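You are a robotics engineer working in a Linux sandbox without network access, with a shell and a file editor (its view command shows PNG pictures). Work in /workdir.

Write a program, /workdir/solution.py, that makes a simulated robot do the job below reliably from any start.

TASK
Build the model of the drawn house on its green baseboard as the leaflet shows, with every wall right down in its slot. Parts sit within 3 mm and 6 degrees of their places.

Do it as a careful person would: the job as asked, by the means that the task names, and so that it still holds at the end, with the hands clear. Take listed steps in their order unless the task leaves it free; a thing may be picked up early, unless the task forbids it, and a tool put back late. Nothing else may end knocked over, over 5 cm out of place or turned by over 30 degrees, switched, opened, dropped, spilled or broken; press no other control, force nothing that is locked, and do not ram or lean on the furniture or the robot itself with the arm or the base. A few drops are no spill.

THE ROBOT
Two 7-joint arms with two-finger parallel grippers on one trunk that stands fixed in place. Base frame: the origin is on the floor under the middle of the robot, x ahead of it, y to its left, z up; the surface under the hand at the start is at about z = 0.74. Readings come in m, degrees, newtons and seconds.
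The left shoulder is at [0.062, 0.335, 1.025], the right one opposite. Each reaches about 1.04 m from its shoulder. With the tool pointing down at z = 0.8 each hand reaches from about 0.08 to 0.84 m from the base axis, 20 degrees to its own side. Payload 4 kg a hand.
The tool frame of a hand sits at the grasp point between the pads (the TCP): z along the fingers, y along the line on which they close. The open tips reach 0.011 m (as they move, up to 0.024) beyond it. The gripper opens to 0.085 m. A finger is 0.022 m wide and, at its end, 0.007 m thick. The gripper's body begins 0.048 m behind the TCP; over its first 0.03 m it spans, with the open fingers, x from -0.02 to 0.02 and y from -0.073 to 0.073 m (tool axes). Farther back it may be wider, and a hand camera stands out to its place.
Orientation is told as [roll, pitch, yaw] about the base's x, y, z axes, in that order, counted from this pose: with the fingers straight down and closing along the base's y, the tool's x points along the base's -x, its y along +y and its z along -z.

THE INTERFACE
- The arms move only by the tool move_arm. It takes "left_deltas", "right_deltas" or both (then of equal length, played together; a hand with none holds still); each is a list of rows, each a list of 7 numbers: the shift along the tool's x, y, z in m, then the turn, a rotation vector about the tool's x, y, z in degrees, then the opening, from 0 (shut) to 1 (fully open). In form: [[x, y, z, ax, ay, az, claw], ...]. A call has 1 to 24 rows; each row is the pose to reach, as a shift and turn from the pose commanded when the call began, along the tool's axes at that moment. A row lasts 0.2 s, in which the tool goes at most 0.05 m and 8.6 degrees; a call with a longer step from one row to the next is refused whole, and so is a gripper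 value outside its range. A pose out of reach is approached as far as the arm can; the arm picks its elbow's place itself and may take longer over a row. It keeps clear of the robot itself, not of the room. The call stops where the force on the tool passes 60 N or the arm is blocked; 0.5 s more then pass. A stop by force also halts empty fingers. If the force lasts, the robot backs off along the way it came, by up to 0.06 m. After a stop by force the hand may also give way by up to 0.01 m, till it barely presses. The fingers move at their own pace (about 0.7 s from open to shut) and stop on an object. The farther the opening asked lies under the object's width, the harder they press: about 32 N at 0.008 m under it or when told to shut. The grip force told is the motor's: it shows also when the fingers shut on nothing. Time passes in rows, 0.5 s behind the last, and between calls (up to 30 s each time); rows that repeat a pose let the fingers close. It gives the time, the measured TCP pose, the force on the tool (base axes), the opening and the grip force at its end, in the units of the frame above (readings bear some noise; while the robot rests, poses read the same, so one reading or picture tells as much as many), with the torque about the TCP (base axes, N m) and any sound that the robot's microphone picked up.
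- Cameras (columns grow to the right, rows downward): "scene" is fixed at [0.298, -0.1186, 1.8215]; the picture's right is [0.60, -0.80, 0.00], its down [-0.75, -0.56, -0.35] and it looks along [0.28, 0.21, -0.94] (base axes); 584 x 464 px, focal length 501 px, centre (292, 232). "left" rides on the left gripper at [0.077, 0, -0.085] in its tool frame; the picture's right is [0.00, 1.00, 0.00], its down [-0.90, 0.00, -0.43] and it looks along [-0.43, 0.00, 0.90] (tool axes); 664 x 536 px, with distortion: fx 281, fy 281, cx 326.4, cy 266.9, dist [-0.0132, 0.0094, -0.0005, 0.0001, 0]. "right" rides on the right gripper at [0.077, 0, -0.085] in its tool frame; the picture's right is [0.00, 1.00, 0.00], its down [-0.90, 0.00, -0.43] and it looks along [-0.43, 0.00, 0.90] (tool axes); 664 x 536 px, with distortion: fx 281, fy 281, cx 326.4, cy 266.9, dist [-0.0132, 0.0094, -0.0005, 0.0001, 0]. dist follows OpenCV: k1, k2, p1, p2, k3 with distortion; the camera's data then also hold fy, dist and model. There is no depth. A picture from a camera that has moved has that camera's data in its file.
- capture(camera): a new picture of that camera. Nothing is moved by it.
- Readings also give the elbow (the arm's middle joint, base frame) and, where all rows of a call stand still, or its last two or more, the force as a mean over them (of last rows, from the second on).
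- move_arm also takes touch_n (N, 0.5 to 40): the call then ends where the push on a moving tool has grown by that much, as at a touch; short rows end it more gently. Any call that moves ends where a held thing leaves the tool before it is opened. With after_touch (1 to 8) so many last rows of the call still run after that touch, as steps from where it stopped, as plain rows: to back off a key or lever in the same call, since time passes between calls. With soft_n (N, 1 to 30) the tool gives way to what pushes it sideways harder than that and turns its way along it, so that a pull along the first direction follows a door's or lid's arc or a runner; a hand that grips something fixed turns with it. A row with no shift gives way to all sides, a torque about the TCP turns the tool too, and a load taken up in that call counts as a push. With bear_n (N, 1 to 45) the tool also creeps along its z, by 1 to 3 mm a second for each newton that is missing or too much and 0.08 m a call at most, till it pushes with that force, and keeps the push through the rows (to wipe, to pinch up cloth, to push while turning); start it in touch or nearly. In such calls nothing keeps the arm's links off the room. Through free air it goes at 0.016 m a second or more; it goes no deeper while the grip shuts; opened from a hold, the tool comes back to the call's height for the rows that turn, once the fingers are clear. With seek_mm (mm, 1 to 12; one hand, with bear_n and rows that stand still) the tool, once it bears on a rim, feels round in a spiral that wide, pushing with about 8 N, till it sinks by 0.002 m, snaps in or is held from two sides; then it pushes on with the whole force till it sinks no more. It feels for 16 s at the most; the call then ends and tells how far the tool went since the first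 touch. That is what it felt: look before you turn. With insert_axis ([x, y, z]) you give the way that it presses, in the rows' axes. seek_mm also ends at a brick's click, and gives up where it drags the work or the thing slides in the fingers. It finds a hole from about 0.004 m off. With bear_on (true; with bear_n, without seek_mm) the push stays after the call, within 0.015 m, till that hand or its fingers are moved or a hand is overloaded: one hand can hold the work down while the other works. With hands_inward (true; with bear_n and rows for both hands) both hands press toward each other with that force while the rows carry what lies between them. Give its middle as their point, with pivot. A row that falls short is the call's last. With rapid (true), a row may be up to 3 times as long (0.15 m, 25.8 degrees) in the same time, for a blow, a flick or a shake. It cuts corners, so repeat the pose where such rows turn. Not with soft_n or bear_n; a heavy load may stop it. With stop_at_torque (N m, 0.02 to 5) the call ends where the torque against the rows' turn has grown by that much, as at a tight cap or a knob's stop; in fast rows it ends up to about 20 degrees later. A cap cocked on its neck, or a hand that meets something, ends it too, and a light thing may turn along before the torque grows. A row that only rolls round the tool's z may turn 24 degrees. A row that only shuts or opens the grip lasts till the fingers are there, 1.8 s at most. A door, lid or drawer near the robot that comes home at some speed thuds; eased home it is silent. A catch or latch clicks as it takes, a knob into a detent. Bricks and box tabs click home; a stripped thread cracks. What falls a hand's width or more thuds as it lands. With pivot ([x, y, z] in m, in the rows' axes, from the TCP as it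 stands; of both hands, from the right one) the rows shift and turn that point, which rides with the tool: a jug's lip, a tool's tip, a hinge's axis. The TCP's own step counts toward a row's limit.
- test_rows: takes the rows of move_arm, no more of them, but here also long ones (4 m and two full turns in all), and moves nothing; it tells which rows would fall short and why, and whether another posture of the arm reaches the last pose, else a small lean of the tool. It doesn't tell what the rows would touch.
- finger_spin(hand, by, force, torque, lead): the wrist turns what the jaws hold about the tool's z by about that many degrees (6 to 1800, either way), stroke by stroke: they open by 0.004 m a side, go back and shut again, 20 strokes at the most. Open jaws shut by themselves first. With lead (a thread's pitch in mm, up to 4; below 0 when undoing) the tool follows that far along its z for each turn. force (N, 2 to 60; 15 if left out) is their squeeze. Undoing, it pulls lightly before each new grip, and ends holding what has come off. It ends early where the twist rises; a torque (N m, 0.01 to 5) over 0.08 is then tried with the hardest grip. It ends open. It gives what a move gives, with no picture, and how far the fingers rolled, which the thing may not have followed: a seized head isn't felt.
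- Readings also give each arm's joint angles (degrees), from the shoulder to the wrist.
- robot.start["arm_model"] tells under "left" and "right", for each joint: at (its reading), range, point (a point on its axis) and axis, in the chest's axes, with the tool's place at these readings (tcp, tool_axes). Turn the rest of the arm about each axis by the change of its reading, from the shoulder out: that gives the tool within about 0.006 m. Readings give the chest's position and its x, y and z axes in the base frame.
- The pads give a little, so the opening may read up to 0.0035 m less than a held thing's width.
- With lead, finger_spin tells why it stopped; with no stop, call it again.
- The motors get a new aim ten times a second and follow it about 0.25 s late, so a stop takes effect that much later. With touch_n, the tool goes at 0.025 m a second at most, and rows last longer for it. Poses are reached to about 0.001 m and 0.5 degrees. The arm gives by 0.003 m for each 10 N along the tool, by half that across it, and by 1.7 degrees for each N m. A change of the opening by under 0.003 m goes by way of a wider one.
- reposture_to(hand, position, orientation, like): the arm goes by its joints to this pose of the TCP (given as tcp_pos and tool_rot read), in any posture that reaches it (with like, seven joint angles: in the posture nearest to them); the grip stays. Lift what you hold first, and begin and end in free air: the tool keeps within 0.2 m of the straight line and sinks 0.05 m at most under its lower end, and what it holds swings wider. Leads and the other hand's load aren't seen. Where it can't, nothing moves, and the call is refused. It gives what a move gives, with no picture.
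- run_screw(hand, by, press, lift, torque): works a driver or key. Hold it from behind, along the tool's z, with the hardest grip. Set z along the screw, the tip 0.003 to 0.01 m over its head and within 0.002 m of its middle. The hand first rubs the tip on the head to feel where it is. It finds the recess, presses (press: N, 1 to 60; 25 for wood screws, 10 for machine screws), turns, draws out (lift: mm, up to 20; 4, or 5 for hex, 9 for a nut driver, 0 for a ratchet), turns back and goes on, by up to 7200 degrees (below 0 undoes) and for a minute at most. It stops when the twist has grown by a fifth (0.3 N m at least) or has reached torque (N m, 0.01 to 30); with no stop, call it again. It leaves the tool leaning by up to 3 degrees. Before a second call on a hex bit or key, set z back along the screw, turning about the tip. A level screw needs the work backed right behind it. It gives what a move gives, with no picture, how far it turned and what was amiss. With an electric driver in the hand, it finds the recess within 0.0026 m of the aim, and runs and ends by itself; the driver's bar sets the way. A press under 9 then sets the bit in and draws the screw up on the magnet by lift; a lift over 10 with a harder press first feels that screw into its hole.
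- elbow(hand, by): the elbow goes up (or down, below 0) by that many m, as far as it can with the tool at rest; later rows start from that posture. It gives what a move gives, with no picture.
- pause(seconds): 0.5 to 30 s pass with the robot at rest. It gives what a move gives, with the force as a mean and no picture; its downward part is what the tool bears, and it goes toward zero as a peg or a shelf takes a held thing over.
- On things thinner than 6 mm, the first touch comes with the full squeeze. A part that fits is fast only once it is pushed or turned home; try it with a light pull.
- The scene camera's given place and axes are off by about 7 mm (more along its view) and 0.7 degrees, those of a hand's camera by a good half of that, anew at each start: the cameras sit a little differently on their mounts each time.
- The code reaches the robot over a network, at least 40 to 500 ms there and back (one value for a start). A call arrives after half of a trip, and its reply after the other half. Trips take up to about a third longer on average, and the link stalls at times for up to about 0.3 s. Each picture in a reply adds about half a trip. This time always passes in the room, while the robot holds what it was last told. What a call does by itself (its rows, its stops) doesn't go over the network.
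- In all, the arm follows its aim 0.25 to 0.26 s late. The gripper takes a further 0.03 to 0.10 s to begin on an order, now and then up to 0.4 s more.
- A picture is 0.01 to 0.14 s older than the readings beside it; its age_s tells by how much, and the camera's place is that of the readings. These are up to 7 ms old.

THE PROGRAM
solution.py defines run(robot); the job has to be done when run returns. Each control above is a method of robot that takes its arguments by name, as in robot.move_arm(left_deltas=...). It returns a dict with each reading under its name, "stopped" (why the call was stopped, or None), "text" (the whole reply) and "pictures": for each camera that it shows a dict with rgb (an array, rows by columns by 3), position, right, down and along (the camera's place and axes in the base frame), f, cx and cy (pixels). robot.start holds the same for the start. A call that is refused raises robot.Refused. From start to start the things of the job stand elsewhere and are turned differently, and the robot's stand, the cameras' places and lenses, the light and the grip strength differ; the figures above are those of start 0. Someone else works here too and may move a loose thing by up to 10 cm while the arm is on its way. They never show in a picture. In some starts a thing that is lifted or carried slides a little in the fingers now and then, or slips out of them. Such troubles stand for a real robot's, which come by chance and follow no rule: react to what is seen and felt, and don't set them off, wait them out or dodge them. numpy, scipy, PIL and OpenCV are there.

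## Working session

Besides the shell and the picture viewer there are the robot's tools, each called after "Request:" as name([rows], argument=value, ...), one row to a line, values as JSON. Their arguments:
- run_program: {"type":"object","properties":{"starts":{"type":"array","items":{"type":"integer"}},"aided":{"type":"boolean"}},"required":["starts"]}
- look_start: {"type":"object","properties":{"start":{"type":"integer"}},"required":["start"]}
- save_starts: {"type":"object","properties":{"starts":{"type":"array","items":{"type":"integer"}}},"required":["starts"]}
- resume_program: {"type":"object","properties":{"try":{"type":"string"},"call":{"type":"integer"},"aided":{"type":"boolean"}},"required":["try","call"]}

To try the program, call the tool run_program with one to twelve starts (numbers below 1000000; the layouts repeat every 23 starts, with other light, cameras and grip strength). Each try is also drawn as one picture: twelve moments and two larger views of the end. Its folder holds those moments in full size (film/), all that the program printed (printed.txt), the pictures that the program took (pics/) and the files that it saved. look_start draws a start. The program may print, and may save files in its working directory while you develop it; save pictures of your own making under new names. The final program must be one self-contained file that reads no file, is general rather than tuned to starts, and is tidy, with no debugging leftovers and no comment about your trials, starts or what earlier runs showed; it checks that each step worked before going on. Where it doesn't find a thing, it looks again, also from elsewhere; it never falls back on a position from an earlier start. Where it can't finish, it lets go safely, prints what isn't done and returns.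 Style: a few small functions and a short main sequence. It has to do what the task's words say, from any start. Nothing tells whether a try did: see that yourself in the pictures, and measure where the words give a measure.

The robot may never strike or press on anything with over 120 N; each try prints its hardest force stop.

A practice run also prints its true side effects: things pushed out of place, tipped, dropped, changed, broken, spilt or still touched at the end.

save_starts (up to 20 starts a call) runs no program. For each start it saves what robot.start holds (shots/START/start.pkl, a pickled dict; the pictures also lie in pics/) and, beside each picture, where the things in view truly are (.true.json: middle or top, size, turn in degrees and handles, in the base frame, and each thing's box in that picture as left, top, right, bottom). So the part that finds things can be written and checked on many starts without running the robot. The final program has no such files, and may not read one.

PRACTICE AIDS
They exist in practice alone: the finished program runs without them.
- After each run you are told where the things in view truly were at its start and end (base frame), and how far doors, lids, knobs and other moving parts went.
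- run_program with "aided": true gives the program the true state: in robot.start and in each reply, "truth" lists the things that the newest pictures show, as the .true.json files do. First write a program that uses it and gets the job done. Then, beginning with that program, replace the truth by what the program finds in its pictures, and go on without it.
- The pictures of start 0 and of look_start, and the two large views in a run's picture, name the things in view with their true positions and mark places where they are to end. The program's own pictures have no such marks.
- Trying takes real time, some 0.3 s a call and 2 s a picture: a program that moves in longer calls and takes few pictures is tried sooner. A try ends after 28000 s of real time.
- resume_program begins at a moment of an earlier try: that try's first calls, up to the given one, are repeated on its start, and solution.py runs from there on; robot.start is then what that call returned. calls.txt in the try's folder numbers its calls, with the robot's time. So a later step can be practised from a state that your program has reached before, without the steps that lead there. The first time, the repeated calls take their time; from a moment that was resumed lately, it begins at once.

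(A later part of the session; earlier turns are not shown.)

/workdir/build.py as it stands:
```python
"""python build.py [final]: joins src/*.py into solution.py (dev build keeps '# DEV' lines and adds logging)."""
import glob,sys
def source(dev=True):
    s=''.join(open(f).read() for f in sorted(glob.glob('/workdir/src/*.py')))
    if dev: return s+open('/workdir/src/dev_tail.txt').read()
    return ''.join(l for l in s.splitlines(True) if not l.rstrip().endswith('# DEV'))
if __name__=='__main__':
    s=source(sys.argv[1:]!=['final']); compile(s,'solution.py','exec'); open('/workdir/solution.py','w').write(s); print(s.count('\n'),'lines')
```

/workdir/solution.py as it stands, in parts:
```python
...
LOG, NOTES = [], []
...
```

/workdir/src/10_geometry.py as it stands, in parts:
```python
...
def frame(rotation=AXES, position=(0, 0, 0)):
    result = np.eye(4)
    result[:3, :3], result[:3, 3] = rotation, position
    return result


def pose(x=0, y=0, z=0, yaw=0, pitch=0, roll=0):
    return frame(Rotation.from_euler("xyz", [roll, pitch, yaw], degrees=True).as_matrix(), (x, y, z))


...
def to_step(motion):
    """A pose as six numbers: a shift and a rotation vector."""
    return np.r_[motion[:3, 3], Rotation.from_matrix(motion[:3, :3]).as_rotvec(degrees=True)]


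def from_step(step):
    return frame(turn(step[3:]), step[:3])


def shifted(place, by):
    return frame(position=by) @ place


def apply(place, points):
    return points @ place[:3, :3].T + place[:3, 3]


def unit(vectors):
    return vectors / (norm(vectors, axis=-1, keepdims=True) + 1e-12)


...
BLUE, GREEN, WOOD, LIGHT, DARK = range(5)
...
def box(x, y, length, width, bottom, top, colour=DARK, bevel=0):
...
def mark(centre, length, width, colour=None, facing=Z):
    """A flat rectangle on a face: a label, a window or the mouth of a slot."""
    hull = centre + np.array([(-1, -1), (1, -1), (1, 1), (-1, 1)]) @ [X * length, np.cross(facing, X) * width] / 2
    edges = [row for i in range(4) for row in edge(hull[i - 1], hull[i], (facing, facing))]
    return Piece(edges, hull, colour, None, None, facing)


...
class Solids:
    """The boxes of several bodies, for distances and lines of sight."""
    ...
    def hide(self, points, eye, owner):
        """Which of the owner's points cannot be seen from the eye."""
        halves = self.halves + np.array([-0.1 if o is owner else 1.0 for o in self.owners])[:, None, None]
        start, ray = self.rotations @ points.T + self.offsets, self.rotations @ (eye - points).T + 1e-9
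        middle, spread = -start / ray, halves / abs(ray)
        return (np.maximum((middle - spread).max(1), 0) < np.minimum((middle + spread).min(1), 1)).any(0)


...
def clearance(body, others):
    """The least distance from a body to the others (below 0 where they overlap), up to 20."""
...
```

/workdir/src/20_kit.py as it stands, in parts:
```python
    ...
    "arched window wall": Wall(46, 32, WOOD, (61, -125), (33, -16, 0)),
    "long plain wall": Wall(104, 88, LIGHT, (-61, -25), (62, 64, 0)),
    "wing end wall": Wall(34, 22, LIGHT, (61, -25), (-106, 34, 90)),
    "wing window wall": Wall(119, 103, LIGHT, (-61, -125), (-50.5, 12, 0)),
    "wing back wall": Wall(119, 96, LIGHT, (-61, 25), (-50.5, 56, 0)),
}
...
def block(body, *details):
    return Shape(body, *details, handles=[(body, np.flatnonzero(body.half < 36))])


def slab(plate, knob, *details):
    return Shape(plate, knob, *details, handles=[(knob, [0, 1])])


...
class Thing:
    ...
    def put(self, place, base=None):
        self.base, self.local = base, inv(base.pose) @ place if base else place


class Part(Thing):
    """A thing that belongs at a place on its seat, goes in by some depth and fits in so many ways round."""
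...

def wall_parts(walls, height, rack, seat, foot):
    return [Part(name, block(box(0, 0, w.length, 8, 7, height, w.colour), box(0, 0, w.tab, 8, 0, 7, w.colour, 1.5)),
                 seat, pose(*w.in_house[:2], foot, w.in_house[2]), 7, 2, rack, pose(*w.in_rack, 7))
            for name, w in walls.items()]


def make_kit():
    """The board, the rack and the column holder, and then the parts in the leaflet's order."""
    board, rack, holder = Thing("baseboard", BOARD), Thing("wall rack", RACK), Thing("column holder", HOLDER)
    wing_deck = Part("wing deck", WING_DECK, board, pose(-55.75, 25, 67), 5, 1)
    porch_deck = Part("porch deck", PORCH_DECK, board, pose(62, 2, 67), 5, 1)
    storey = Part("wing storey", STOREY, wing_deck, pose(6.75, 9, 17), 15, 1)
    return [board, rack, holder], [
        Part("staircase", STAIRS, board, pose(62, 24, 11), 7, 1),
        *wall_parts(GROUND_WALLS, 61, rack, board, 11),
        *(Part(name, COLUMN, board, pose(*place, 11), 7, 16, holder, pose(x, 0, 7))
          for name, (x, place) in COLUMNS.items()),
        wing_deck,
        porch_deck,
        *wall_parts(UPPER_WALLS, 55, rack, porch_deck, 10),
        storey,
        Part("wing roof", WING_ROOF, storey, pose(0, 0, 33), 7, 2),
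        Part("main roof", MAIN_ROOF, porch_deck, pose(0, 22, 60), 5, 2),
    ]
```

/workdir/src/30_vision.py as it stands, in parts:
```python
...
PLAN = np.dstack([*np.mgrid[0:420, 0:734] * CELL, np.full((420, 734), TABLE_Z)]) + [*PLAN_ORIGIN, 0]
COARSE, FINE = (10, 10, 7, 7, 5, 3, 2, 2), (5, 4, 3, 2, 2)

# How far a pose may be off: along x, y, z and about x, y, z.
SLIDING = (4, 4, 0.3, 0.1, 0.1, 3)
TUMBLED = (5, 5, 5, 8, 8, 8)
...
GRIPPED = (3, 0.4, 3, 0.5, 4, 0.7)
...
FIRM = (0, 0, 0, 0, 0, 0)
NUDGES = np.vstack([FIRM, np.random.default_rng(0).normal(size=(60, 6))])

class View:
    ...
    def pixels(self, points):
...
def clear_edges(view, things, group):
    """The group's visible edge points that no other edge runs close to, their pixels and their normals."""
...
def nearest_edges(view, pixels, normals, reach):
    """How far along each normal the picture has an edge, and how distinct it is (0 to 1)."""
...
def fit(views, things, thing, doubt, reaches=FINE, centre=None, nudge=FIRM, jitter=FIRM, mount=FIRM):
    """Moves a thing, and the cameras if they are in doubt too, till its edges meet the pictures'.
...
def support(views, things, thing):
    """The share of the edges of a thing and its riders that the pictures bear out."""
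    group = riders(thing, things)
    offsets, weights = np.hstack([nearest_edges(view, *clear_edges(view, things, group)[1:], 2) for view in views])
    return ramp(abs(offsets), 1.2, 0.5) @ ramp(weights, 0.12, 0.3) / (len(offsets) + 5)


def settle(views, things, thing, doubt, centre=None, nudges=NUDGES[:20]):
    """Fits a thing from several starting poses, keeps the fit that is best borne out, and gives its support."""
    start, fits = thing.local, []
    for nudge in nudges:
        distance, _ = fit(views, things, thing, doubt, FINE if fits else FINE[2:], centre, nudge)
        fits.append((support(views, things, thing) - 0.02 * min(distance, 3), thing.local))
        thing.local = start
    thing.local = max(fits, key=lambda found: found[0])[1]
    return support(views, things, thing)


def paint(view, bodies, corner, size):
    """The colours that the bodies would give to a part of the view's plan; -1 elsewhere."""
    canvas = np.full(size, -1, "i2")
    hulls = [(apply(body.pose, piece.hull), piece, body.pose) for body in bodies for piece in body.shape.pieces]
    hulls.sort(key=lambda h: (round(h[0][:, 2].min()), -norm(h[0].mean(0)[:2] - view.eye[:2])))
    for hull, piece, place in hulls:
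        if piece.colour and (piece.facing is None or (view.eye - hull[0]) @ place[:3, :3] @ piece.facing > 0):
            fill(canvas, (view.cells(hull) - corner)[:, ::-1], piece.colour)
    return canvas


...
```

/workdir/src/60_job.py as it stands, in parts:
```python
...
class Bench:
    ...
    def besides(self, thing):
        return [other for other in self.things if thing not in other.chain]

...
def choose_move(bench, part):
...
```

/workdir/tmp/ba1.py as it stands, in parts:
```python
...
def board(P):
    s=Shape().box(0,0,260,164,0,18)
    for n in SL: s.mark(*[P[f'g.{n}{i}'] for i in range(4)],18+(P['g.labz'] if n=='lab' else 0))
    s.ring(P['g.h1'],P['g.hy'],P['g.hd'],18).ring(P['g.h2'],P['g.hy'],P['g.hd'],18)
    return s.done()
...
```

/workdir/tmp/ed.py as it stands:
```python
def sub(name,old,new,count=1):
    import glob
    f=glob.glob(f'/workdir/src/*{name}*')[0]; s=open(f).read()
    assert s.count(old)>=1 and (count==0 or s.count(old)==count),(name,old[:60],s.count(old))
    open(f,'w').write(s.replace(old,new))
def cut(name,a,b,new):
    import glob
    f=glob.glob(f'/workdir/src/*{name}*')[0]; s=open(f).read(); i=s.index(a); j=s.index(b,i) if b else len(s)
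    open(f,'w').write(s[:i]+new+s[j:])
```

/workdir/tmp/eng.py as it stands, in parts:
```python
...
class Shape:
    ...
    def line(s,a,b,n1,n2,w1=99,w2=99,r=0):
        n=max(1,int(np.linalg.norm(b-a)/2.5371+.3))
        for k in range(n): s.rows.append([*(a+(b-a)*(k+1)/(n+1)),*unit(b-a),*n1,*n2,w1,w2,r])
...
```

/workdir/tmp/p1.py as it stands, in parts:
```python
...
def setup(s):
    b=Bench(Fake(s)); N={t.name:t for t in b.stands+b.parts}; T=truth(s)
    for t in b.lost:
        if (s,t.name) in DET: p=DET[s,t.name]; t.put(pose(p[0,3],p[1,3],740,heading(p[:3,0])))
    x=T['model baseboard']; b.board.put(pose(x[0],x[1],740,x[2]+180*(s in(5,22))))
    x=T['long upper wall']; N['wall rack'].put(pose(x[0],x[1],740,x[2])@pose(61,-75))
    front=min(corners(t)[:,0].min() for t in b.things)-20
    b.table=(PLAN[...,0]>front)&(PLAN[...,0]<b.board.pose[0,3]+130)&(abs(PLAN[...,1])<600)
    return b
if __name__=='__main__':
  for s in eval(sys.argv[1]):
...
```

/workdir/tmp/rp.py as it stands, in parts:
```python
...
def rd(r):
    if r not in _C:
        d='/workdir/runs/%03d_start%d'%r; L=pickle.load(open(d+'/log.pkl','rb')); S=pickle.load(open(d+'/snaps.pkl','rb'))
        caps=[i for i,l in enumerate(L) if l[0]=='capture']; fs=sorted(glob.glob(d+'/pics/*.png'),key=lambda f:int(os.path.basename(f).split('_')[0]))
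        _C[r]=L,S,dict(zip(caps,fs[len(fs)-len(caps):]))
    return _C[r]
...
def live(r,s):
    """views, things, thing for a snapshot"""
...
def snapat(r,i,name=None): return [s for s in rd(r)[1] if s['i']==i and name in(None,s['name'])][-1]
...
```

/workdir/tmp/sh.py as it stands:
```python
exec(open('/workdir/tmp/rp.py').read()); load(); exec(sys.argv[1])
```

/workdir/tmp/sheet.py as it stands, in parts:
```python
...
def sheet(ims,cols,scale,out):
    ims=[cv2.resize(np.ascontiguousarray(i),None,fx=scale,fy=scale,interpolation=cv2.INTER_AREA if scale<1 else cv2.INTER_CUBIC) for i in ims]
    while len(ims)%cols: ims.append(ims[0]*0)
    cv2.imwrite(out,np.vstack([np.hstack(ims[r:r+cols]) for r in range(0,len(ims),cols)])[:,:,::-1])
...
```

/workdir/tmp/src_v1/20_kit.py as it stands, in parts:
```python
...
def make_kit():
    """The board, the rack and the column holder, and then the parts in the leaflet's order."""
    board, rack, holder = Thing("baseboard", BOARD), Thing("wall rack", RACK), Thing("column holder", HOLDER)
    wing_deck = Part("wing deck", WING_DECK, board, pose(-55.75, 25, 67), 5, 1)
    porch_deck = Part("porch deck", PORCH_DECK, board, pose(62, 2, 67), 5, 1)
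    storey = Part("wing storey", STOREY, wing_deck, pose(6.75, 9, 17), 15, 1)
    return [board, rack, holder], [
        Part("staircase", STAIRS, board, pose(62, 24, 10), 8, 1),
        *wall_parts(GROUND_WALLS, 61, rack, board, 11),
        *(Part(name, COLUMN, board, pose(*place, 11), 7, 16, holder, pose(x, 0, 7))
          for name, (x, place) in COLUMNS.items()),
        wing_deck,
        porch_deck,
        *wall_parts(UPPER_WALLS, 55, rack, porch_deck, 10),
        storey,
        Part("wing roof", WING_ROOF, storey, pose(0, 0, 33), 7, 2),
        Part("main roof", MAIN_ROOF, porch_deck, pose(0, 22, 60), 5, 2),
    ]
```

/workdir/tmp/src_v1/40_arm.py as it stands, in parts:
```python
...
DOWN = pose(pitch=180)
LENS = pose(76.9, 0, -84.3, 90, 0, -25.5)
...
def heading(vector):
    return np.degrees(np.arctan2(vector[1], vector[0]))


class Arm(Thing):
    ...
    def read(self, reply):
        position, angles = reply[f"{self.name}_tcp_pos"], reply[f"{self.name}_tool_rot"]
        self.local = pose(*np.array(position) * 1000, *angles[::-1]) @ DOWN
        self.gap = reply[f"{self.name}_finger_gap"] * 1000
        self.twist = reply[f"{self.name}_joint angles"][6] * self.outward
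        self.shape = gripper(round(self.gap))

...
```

```bash
cd /workdir && cat > tmp/a1.py <<'E'
L,S,files=rd((11,4))
def meas(r,s): return pose(*np.array(r[s+'_tcp_pos'])*1000,*r[s+'_tool_rot'][::-1])@DOWN
for s,lo,hi in (('left',110,160),('right',392,436)):
    cmd=None
    for i,(n,k,r) in enumerate(L):
        if n=='capture':
            if k['camera']==s and lo<=i<hi:
                p=r['pictures'][s]; A=Rotation.from_matrix(np.c_[p["right"],p["down"],p["along"]]).as_matrix(); t=frame(A,np.array(p['position'])*1000)@inv(LENS)
                print(i,' '*37,'pic',t[:3,3]-cmd[:3,3],to_step(t@inv(cmd))[3:])
            continue
        if s+'_deltas' in k:
            row=np.array(k[s+'_deltas'][-1][:6]); row[:3]*=1000; old=cmd
            if old is None or r['stopped'] or norm(row[:3])>100: cmd=meas(r,s); tag='reset'
            else: cmd=cmd@from_step(row); tag=''
            if lo<=i<hi: print(i,f'{len(k[s+"_deltas"]):2d}','T' if 'touch_n' in k else ' ',f'{str(cmd[:3,3]-old[:3,3]):32s}','err',meas(r,s)[:3,3]-cmd[:3,3],to_step(meas(r,s)@inv(cmd))[3:],tag)
E
python tmp/sh.py "exec(open('tmp/a1.py').read())"
```

```text
111  1   [ 0.95  0.21 -8.  ]              err [-0.15 -0.81 -0.4 ] [-0.21  0.18  0.01] 
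112 12 T [ -0.36   0.44 -59.85]           err [-0.49 -0.85 -0.34] [-0.03  0.02  0.06] 
113                                       pic [-0.91 -0.39 -0.1 ] [-0.01 -0.06  0.12]
115  3 T [-0.05 -0.2  -6.09]              err [-0.54 -1.25 -0.26] [-0.2   0.26  0.32] 
116                                       pic [-1.11 -0.83 -0.19] [-0.21  0.13  0.3 ]
118  1 T [ 0.15  0.21 -1.17]              err [-0.69 -1.56  0.41] [-0.03 -0.13 -0.13] 
119                                       pic [-1.56 -1.17  0.27] [-0.05 -0.1  -0.08]
121  1 T [ 0.28  0.38 -0.66]              err [-0.27 -1.54 -0.23] [-0.16  0.18  0.06] 
122                                       pic [-1.15 -1.29  0.14] [-0.16  0.06  0.04]
124 12 T [ -0.31   0.2  -11.98]           err [ 0.04 -1.34  2.95] [-0.17  0.11  0.13] 
125  3   [0. 0. 0.]                       err [ 0.04 -1.14  2.95] [-0.19  0.21  0.03] 
126  4   [-0.22 -0.2  60.  ]              err [-0.24 -0.54  0.35] [-0.29  0.18  0.02] 
127  3   [0. 0. 0.]                       err [ 0.06 -0.34  0.05] [-0.19  0.21  0.03] 
128                                       pic [-0.62 -0.14  0.02] [-0.19  0.18  0.1 ]
130 19   [-292.04  597.16  162.25]        err [0. 0. 0.] [0. 0. 0.] reset
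138 17   [  85.5 -588.5  -91.5]           err [0. 0. 0.] [-0.  0. -0.] reset
140                                       pic [-0.6   0.28  0.23] [ 0.01 -0.05  0.03]
144                                       pic [-0.49  0.37  0.96] [-0.   -0.04  0.04]
147                                       pic [-0.49  0.27  0.96] [-0.   -0.04  0.04]
150                                       pic [-0.48  0.36  0.96] [-0.   -0.04  0.04]
153                                       pic [-0.49  0.27  0.96] [-0.   -0.04  0.03]
159                                       pic [-0.49  0.37  0.96] [-0.   -0.04  0.03]
392  1   [ 1.94 -1.21 -7.88]              err [0.36 1.01 0.78] [-0.    0.09  0.02] 
393  2 T [-0.29 -0.62 -6.93]              err [ 0.66  0.53 -0.18] [ 0.09 -0.28  0.  ] 
394                                       pic [1.08 0.04 0.31] [ 0.06 -0.32  0.01]
396  2 T [-0.2   0.59 -5.04]              err [0.46 0.74 0.05] [ 0.25 -0.06  0.01] 
397                                       pic [1.08 0.34 0.81] [ 0.3  -0.06  0.03]
399 13 T [  0.02  -0.28 -12.04]           err [0.84 0.82 2.8 ] [0.24 0.02 0.1 ] 
400  3   [0. 0. 0.]                       err [1.14 0.82 2.3 ] [0.44 0.06 0.1 ] 
401  6   [-0.07  0.46 60.  ]              err [0.6  0.46 0.2 ] [0.24 0.02 0.  ] 
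402  3   [0. 0. 0.]                       err [ 0.7   0.66 -0.2 ] [0.24 0.02 0.  ] 
404                                       pic [0.94 0.31 0.39] [ 0.27 -0.01  0.1 ]
405 13   [-154.1  -272.84   17.4 ]        err [0. 0. 0.] [-0. -0. -0.] reset
406                                       pic [0.27 0.02 0.38] [-0.08 -0.07  0.19]
407 17   [-98.2 -73.5  -9.7]              err [0. 0. 0.] [ 0. -0.  0.] reset
408                                       pic [ 1.14 -0.39  0.25] [ 0.07  0.02 -0.08]
409  6   [140.5  71.1 -46.2]              err [0. 0. 0.] [0. 0. 0.] reset
410                                       pic [ 0.54 -0.54  0.44] [0.07 0.03 0.06]
411  4   [ -0.4    0.58 -55.15]           err [0.9  0.32 0.55] [-0.04 -0.1  -0.08] 
412  9 T [ -0.93  -0.46 -32.69]           err [ 0.43 -0.02  0.24] [-0.05 -0.23 -0.23] 
413  3   [0. 0. 0.]                       err [0.43 0.08 1.64] [ 0.25 -0.02 -0.23] 
414  4   [ 0.    0.05 12.  ]              err [-0.57 -0.07  0.74] [ 0.15 -0.12 -0.23] 
415  9   [129.63 165.23 107.84]           err [0. 0. 0.] [-0. -0. -0.] reset
417                                       pic [0.37 0.35 0.36] [ 0.13 -0.07  0.05]
419  1   [-0.39 -1.59 -8.08]              err [ 0.09 -0.21  0.18] [0.34 0.04 0.01] 
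420  6 T [ -0.18   0.71 -28.64]           err [ 0.37 -1.02 -0.28] [ 0.46  0.12 -0.02] 
421                                       pic [ 0.8  -1.11  0.61] [0.51 0.06 0.04]
423  3 T [-0.93  3.5  -5.72]              err [ 0.3  -0.42  0.24] [ 0.15 -0.13  0.11] 
424                                       pic [ 1.02 -1.01  0.54] [ 0.23 -0.16  0.07]
426  1 T [-0.1  -0.32 -0.77]              err [ 0.1  -0.5   0.01] [ 0.37 -0.09  0.16] 
427                                       pic [ 0.61 -0.56  0.27] [ 0.43 -0.13  0.23]
429  1 T [ 0.28 -0.44 -0.35]              err [ 0.52 -0.66 -0.04] [ 0.63 -0.09  0.35] 
430                                       pic [ 0.85 -1.05  0.46] [ 0.67 -0.15  0.42]
432  1 T [-0.36  0.46 -0.59]              err [0.09 0.08 0.06] [ 0.24 -0.17  0.13] 
433 10 T [ 0.24 -0.85 -9.67]              err [ 0.94 -0.87  2.62] [ 0.41 -0.15  0.24] 
434  3   [0. 0. 0.]                       err [ 0.74 -0.97  2.72] [ 0.41 -0.15  0.24] 
435  4   [ 0.16  0.43 60.  ]              err [ 0.28 -1.29  0.63] [ 0.53 -0.23  0.24] 
```

```bash
cd /workdir && cat > tmp/a2.py <<'E'
def meas(r,s): return pose(*np.array(r[s+'_tcp_pos'])*1000,*r[s+'_tool_rot'][::-1])@DOWN
for run_ in ((11,4),(11,0),(11,3)):
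  L,S,files=rd(run_)
  for s in('left','right'):
    A=[];B=[];last=None;RR=[]
    for i,(n,k,r) in enumerate(L):
        if n=='capture':
            if k['camera']==s and last is not None:
                p=r['pictures'][s]; R=Rotation.from_matrix(np.c_[p["right"],p["down"],p["along"]]).as_matrix()@inv(LENS)[:3,:3]
                A.append(np.c_[R,AXES]); B.append(np.array(p['position'])*1000-last[:3,3]); RR.append(to_step(frame(last[:3,:3].T@R))[3:]); last=None
        elif s+'_deltas' in k: last=meas(r,s)
    x=np.linalg.lstsq(np.vstack(A),np.concatenate(B),rcond=None)[0]; res=(np.concatenate(B)-np.vstack(A)@x).reshape(-1,3)
    print(run_,s,len(A),x,res.std(0),'rot',np.mean(RR,0),np.std(RR,0))
    p=L[0][2]['pictures'][s]; t=meas(L[0][2],s); print('    start',np.array(p['position'])*1000-(t@LENS)[:3,3])
E
python tmp/sh.py "exec(open('tmp/a2.py').read())"
```

```text
(11, 4) left 85 [ 76.81   0.02 -84.47  -0.58   0.4   -0.07] [0.28 0.26 0.31] rot [-0.    0.04 -0.03] [0.08 0.06 0.08]
    start [-0.7  0.6  0.1]
(11, 4) right 102 [ 76.88   0.06 -84.54   0.54  -0.3    0.21] [0.25 0.3  0.31] rot [-0.    0.05 -0.04] [0.08 0.07 0.07]
    start [ 0.2 -0.2  0.2]
(11, 0) left 34 [ 76.8   -0.08 -84.92   0.21  -1.05  -0.73] [0.19 0.29 0.34] rot [-0.05  0.1   0.01] [0.08 0.11 0.05]
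    start [-0.2 -1.   0. ]
(11, 0) right 11 [ 76.87   0.01 -85.62   0.53   0.73  -0.91] [0.32 0.36 0.31] rot [-0.04  0.08 -0.  ] [0.09 0.11 0.05]
    start [0.15 0.75 0.43]
(11, 3) left 11 [ 76.77  -0.22 -85.15  -1.31  -0.3   -0.82] [0.2  0.35 0.4 ] rot [-0.04  0.07 -0.  ] [0.08 0.11 0.08]
    start [-1.3  0.  -0.3]
(11, 3) right 12 [ 76.82  -0.08 -84.71   0.81   0.08   0.15] [0.17 0.25 0.29] rot [-0.06  0.01 -0.  ] [0.08 0.05 0.08]
    start [1.2 0.  0.7]
```

```bash
cd /workdir && grep -E "relocate (wing deck|main roof)|measure main" runs/011_start4/notes.txt | cut -c1-100; python tmp/sh.py "r=(11,4); show([(r,395),(r,383),(r,652),(r,640)],130,gain=1.5,scale=1,both=False,cols=3)" && echo ok
```

```text
 383 relocate wing deck 0.74 [685.43 -303.74 738.68 -0.01 -0.01 34.68]
 404 relocate wing deck 0.89 [-55.68 18.65 67.28 -0.52 0.08 0.36]
 640 relocate main roof 0.70 [665.30 -485.41 739.84 -0.02 -0.01 -45.88]
 648 measure main roof 0.70 [-2.06 -1.17 34.67 -0.20 0.22 -0.30] slip [-0.81 -1.45 -0.96 -0.57 0.39 
 652 measure main roof 0.74 [0.72 -0.68 13.50 1.00 -0.81 0.42] slip [0.57 0.00 -1.45 1.08 -0.61 0.22
 655 measure main roof 0.77 [-0.07 -0.02 10.54 -0.38 0.82 -0.45] slip [-0.20 -0.14 0.39 -0.67 0.91 -
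 658 measure main roof 0.82 [-0.51 -0.06 6.71 0.72 -0.06 0.03] slip [0.14 0.09 -0.38 0.58 0.01 -0.01
 661 measure main roof 0.76 [0.24 -0.37 7.81 -0.76 0.80 -0.15] slip [-0.15 -0.23 0.28 -0.90 0.61 -0.
 668 relocate main roof 0.86 [0.07 21.85 60.37 1.39 0.06 -0.54]
ok
```

View /workdir/tmp/a.png

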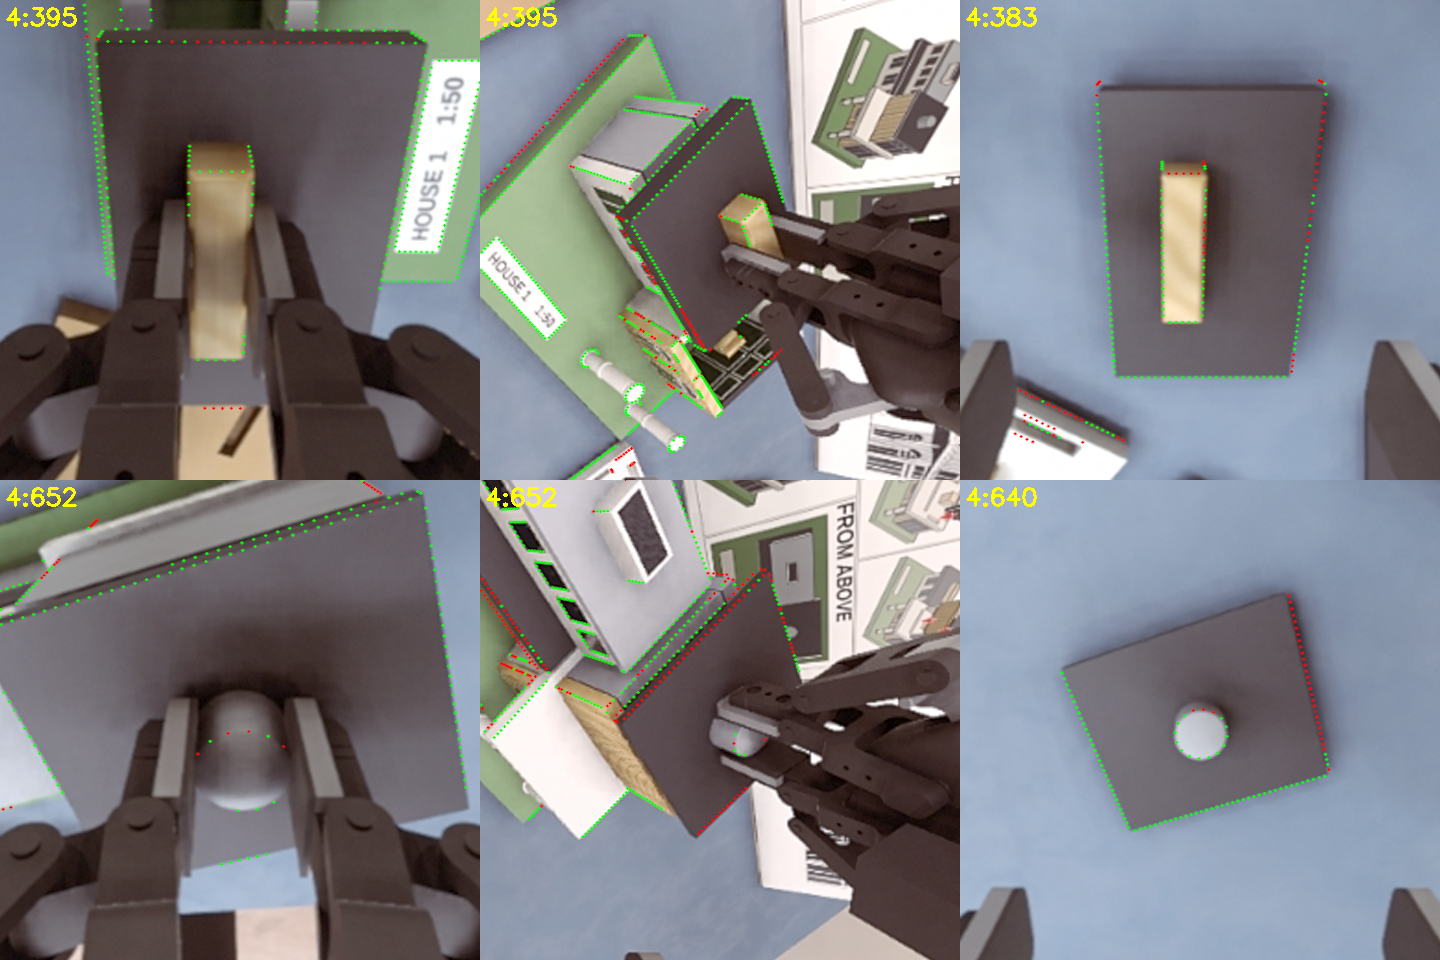

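```bash
cd /workdir && cat > tmp/dims.py <<'E'
def tune(name,make,p0,items,rounds=3,doubt=(2,2,2,1,1,1)):
    sets=[]
    for r,i in items:
        views,things,t=live(r,snapat(r,i)); t=[x for x in things if x.name==name][0]
        if not t.base: t.put(pose(t.pose[0,3],t.pose[1,3],740,heading(t.pose[:3,0])))
        sets.append((views,[x for x in things if x is t or t not in x.chain],t))
    def cost(p,keep=False):
        sh=make(*p); tot=[]
        for views,things,t in sets:
            t.shape=sh; st=t.local
            fit(views,things,t,doubt if t.base else (3,3,.1,.05,.05,2),(3,2,2))
            o,w=np.hstack([nearest_edges(v,*clear_edges(v,things,[t])[1:],3) for v in views])
            tot.append((w*o**2/(o**2+.5)).sum()/w.sum())
            if not keep: t.local=st
        return np.mean(tot)
    p=np.array(p0,float); best=cost(p,True); print(name,'start',round(best,3))
    for d in (1,1,.5,.5,.25)[:rounds+2]:
        for k in range(len(p)):
            for sg in(1,-1):
                while True:
                    q=p.copy(); q[k]+=sg*d; c=cost(q)
                    if c<best-.001: p,best=q,cost(q,True)
                    else: break
    print(name,p,round(best,3),[round(float(support(v,th,t)),2) for v,th,t in sets if cost(p) or 1])
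    return sets
E
python tmp/sh.py "
exec(open('tmp/dims.py').read()); r=(11,4)
tune('wing deck',lambda L,W,b,t,kx,ky,kl,kw,kt:slab(box(0,0,L,W,b,t),box(kx,ky,kl,kw,t,kt,WOOD)),[118.5,74,5,17,6.75,9,56,14,32],[(r,i) for i in(383,391,395,398,404)])
tune('main roof',lambda L,W,b,t,d,kt:slab(box(0,0,L,W,b,t),cylinder(d,t,kt,LIGHT)),[110,94,5,11,24,28],[(r,i) for i in(640,648,652,658,668)])
" & python tmp/sh.py "
exec(open('tmp/dims.py').read()); r=(11,4)
ids=lambda n:[(r,s['i']) for s in rd(r)[1] if s['name']==n]
tune('wing roof',lambda L,W,b,t,kl,kw,kt,ml,mw:slab(box(0,0,L,W,b,t),box(0,0,kl,kw,t,kt),mark((0,0,kt),ml,mw)),[112,58,7,12,36,16,26,31.7,11.7],ids('wing roof')[:3]+ids('wing roof')[-1:])
tune('porch deck',lambda L,W,b,t,ky,kl,kw,kt:slab(box(0,0,L,W,b,t),box(0,ky,kl,kw,t,kt),*slots(UPPER_WALLS,t)),[116,140,5,17,22,20,24,39],ids('porch deck')[:3]+ids('porch deck')[-1:])
"; wait
```

```text
wing deck start 0.252
wing deck [118.    73.25   5.5   17.5    7.     9.25  56.5   14.    32.  ] 0.15 [0.74, 0.84, 0.86, 0.84, 0.88]
main roof start 0.248
main roof [109.    92.5    5.    11.    23.75  27.75] 0.166 [0.91, 0.81, 0.79, 0.85, 0.92]
wing roof start 0.151
wing roof [111.   57.5  10.   12.   34.5  16.   25.5  31.7  11.7] 0.065 [0.94, 0.92, 0.92, 0.95]
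porch deck start 0.247
porch deck [116.5  140.25   6.5   14.    22.    18.    24.    40.  ] 0.127 [0.92, 0.92, 0.9, 0.91]
```

```bash
cd /workdir && cat > tmp/a3.py <<'E'
ims=[]
for name in('tall glazed wall','low glazed wall'):
    c=[]
    for r in((11,4),(11,0)):
        for s in rd(r)[1]:
            if name in s['things'] and (s['things'][name][1] not in('left','right') or s['i'] in(85,78,82)) and s['name'] not in('baseboard','wall rack'):
                P=s['things'][name][0]
                for k,(i,cam,hs) in enumerate(s['views']):
                    d=cam[:3,3]-apply(P,np.array([0,0,30])); q=abs(unit(d)@P[:3,1])/norm(d)**2*(unit(-d)@cam[:3,2]>.75)
                    c.append((q,r,s,k))
    c.sort(key=lambda x:-x[0]); n=0
    for q,r,s,k in c:
        views,things,_=live(r,s); v=views[k]; t=[x for x in things if x.name==name][0]
        sg=np.sign((v.eye-t.middle)@t.pose[:3,1]); zz,xx=np.mgrid[66:-4:-1/6,-40:40:1/6]
        pts=apply(t.pose,np.dstack([xx,xx*0+sg*4.3,zz]))
        if Solids(things+v.hands).hide(pts[40:340:20,40:-40:20].reshape(-1,3),v.eye,t).mean()>.3: continue
        im=cv2.remap(v.picture['rgb'],v.pixels(pts).astype('f4'),None,cv2.INTER_CUBIC); im=np.uint8(255*(im/255)**.7)
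        for x in range(-35,36,5): cv2.line(im,((x+40)*6,0),((x+40)*6,14 if x%10 else 24),(255,255,0))
        for z in range(0,66,5): cv2.line(im,(0,(66-z)*6),(14 if z%10 else 24,(66-z)*6),(255,255,0))
        H=61 if 'tall' in name else 55
        cv2.rectangle(im,(30,(66-H)*6),(450,59*6),(255,0,0)); ims.append(im); n+=1
        if n==3: break
sheet(ims,3,1,'tmp/a.png')
E
python tmp/sh.py "exec(open('tmp/a3.py').read())" && echo ok
```

```text
ok
```

View /workdir/tmp/a.png

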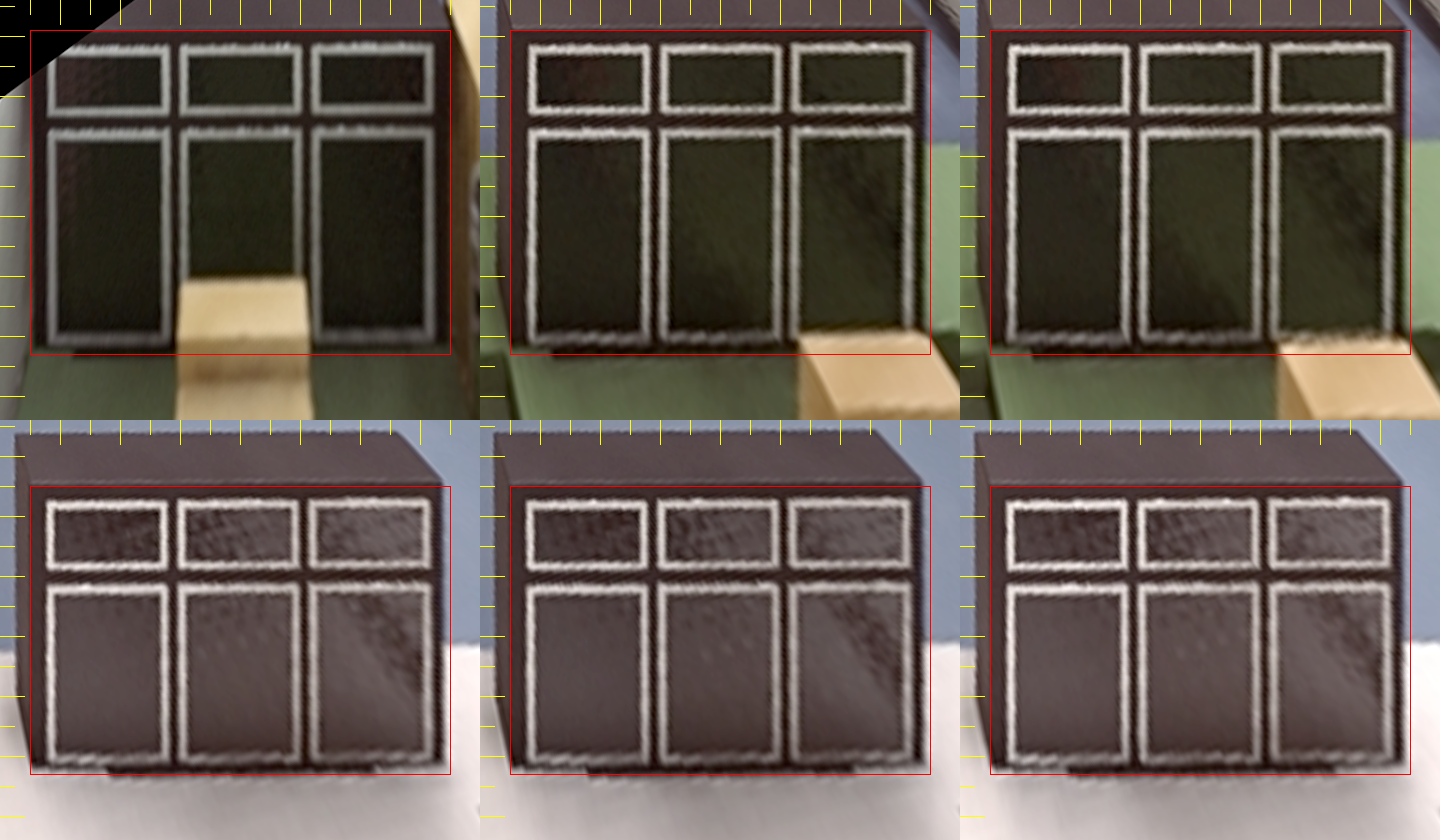

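```bash
cd /workdir && cat > tmp/e1.py <<'E'
import sys; sys.path.insert(0,'/workdir/tmp')
from ed import *
cut('kit','def wall_parts(','def make_kit(','''def wall_parts(walls, height, rack, seat, foot):
    return [Part(name, wall_shape(w, height), seat, pose(*w.in_house[:2], foot, w.in_house[2]), 7, 2,
                 rack, pose(*w.in_rack, 7)) for name, w in walls.items()]


''')
sub('kit','def slab(','''def wall_shape(wall, height):
    rows = ((10.5, height - 18), (height - 12.5, height - 4)) if wall.colour == DARK else ()
    panes = [mark((x, 4.2 * side, (low + high) / 2), 17, high - low, facing=side * Y)
             for x, side, (low, high) in product((-22, 0, 22), (-1, 1), rows)]
    tab = box(0, 0, wall.tab, 8, 0, 8, wall.colour, 1.5)
    return block(box(0, 0, wall.length, 8, 8, height, wall.colour), tab, *panes)


def slab(''')
sub('kit','pose(62, 24, 11), 7, 1)','pose(62, 24, 10), 8, 1)')
sub('vision','SLIDING = (4, 4, 0.3, 0.1, 0.1, 3)','SLIDING = (4, 4, 0, 0, 0, 3)')
sub('vision','COARSE, FINE = (10, 10, 7, 7, 5, 3, 2, 2), (5, 4, 3, 2, 2)','COARSE, FINE, LOCAL = (10, 10, 7, 7, 5, 3, 2, 2), (5, 4, 3, 2, 2), (3, 2, 2)')
sub('vision','NUDGES = np.vstack([FIRM, np.random.default_rng(0).normal(size=(60, 6))])','ATTEMPTS = [(LOCAL, FIRM), (COARSE, FIRM), *((FINE, nudge) for nudge in np.random.default_rng(0).normal(size=(24, 6)))]')
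cut('vision','def settle(','def paint(','''def settle(views, things, thing, doubt, centre=None, enough=1):
    """Fits a thing from several starting poses, keeps the fit that is best borne out, and gives its support."""
    start, fits = thing.local, []
    for reaches, nudge in ATTEMPTS:
        thing.local = start
        distance, _ = fit(views, things, thing, doubt, reaches, centre, nudge)
        share = support(views, things, thing)
        fits.append((share - 0.03 * min(distance, 2), share, thing.local))
        if share > enough:
            break
    _, share, thing.local = max(fits, key=lambda found: found[0])
    return share


''')
E
python tmp/e1.py
cat > tmp/a4.py <<'E'
for r in((11,0),(11,4)):
  for name in('tall glazed wall','low glazed wall'):
    ss=[s for s in rd(r)[1] if s['what']=='measure' and s['name']==name]; loc=None
    for s in ss[:7]:
        views,things,t=live(r,s)
        if loc is None: loc=t.local
        t.local=loc; sh=settle(views,things,t,GRIPPED,t.base.pose@pose(z=12)); a=to_step(inv(loc)@t.local)
        t.local=pose(2,0,4,pitch=3)@loc; sh2=settle(views,things,t,GRIPPED,t.base.pose@pose(z=12))
        print(r,s['i'],round(sh,2),a,round(sh2,2),to_step(inv(loc)@t.local))
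E
python tmp/sh.py "exec(open('tmp/a4.py').read())"
cat > tmp/p2.py <<'E'
exec(open('/workdir/tmp/p1.py').read().split("if __name__")[0])
for s in (2,7,8,9,10,12,13,16,18,19,20):
    line=f'{s:2d}'
    for d in (0,10,20,30,40):
        b=setup(s); b.board.put(shifted(b.board.pose,-d*b.board.pose[:3,1])); line+=f' | {d}: room {clearance(b.board,b.besides(b.board)):.0f}'
        for p in b.parts:
            if p.name in('long plain wall','wing back wall','long upper wall'):
                try: m=choose_move(b,p); line+=' '+NOTES[-1].split('cost ')[1].split('.')[0]+'v'*(not m.final)
                except Mishap: line+=' X'
            p.put(p.seat.pose@p.places[0],p.seat)
    print(line)
E
python tmp/p2.py
```

```text
(11, 0) 81 0.78 [-0.56  0.15 -0.11  0.21  0.25  0.02] 0.76 [-0.37  0.16 -0.13  0.2   0.03  0.01]
(11, 0) 85 0.66 [-0.25 -0.3  -0.1   0.01 -0.04  0.39] 0.66 [-0.34 -0.44 -0.29 -0.14  0.02  0.44]
(11, 0) 88 0.59 [-0.12 -0.22  0.06  0.14 -0.07  0.29] 0.59 [-0.04 -0.16  0.01  0.17 -0.14  0.26]
(11, 0) 91 0.64 [-0.49 -0.35 -0.41  0.03  0.1   0.41] 0.64 [-0.48 -0.33 -0.45  0.02  0.06  0.38]
(11, 0) 94 0.59 [-0.43 -0.33  1.92 -0.08  0.56 -0.  ] 0.54 [ 0.56 -0.16 -3.87  0.2  -1.54  0.29]
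(11, 0) 99 0.67 [-0.19  0.13  0.81  0.41  0.1   0.1 ] 0.64 [-0.81 -0.89 -0.73 -0.53  0.42  0.53]
(11, 0) 102 0.59 [-0.19 -0.12 -0.15  0.19 -0.05  0.28] 0.59 [-0.08  0.01 -0.19  0.25 -0.19  0.25]
(11, 4) 78 0.93 [0.03 0.07 0.07 0.   0.08 0.07] 0.93 [0.02 0.08 0.06 0.01 0.09 0.08]
(11, 4) 82 0.89 [-0.18  0.28  0.12  0.08  0.29  0.14] 0.89 [-0.2   0.3   0.07  0.09  0.28  0.16]
(11, 4) 85 0.78 [-0.23  0.36 -0.2   0.07  0.28  0.  ] 0.79 [-0.16  0.35 -0.23  0.05  0.08  0.02]
(11, 4) 88 0.8 [-0.14  0.27 -0.11  0.06  0.3   0.06] 0.8 [-0.07  0.19 -0.2  -0.01  0.2   0.07]
(11, 4) 91 0.77 [-0.15  0.23 -0.25  0.02  0.31 -0.03] 0.76 [-0.18  0.27 -0.26  0.05  0.37 -0.  ]
(11, 4) 449 0.88 [ 0.05  0.08 -0.01 -0.02 -0.09 -0.13] 0.88 [ 0.05 -0.01 -0.01  0.   -0.04  0.05]
(11, 4) 453 0.91 [-0.35  0.06  0.17  0.05  0.22 -0.09] 0.91 [-0.36  0.08  0.15  0.06  0.23 -0.07]
(11, 4) 456 0.9 [-0.29 -0.03 -0.07 -0.01  0.1  -0.22] 0.9 [-0.3  -0.01 -0.09  0.    0.13 -0.2 ]
(11, 4) 459 0.89 [-0.05 -0.02 -0.29 -0.04  0.12 -0.25] 0.9 [-0.07  0.01 -0.32 -0.01  0.13 -0.24]
 2 | 0: room 18 6 2 7 | 10: room 8 4 1 5 | 20: room -2 3 0 4 | 30: room -9 2 0 3 | 40: room -9 1 0 2
 7 | 0: room 20 7 2 8 | 10: room 20 5 1 6 | 20: room 20 4 1 5 | 30: room 20 3 0 3 | 40: room 20 2 0 3
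 8 | 0: room 20 7 13 X | 10: room 20 5 8 13v | 20: room 18 4 6 11v | 30: room 8 4 4 11v | 40: room -2 4 3 10v
 9 | 0: room 20 5 4 9v | 10: room 20 5 3 8v | 20: room 20 5 2 7 | 30: room 20 5 1 5 | 40: room 20 4 1 4
10 | 0: room 20 8 11v 13v | 10: room 20 8 10v 12v | 20: room 20 7v 6 11v | 30: room 20 8 4 11v | 40: room 12 8 3 10v
12 | 0: room 20 5 1 6 | 10: room 20 3 1 4 | 20: room 20 3 0 3 | 30: room 20 2 0 3 | 40: room 20 1 0 2
13 | 0: room 20 5 1 6 | 10: room 13 3 1 4 | 20: room 3 2 0 3 | 30: room -7 2 0 2 | 40: room -9 1 0 2
16 | 0: room 20 X 5 X | 10: room 12 12 3 13v | 20: room 2 7 2 10 | 30: room -8 5 1 6 | 40: room -9 4 1 5
18 | 0: room 20 6 4 7v | 10: room 20 6 2 6v | 20: room 20 6 2 6 | 30: room 20 4 1 5 | 40: room 20 3 0 4
19 | 0: room 20 5 1 9 | 10: room 20 3 0 7 | 20: room 20 2 0 6 | 30: room 16 1 0 4 | 40: room 6 1 0 4
20 | 0: room 20 X 4 X | 10: room 20 7 3 X | 20: room 20 5 2 10v | 30: room 20 4 2 8 | 40: room 20 3 1 6
```

```bash
cd /workdir && python tmp/sh.py "
r=(11,0); ims=[]
loc=live(r,snapat(r,81))[2].local
for i in (88,94):
    views,things,t=live(r,snapat(r,i)); t.local=loc; fit(views,things,t,GRIPPED,LOCAL,t.base.pose@pose(z=12))
    print([(round(support([v],things,t),2),len(clear_edges(v,things,[t])[0]),v.eye-t.middle) for v in views])
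    ims+=[np.uint8(255*(draw(v,things,t.middle,h,640,dots=d)/255)**.7) for v,h,d in((views[0],130,1),(views[1],50,0),(views[1],50,1))]
sheet(ims,3,.85,'tmp/a.png')" && echo ok
```

```text
[(np.float64(0.53), 66, array([ 65.75,  -1.15, 124.98])), (np.float64(0.6), 184, array([-168.07, -191.83,  203.32]))]
[(np.float64(0.53), 65, array([ 64.59,  -2.61, 126.14])), (np.float64(0.55), 183, array([-169.21, -192.12,  206.64]))]
ok
```

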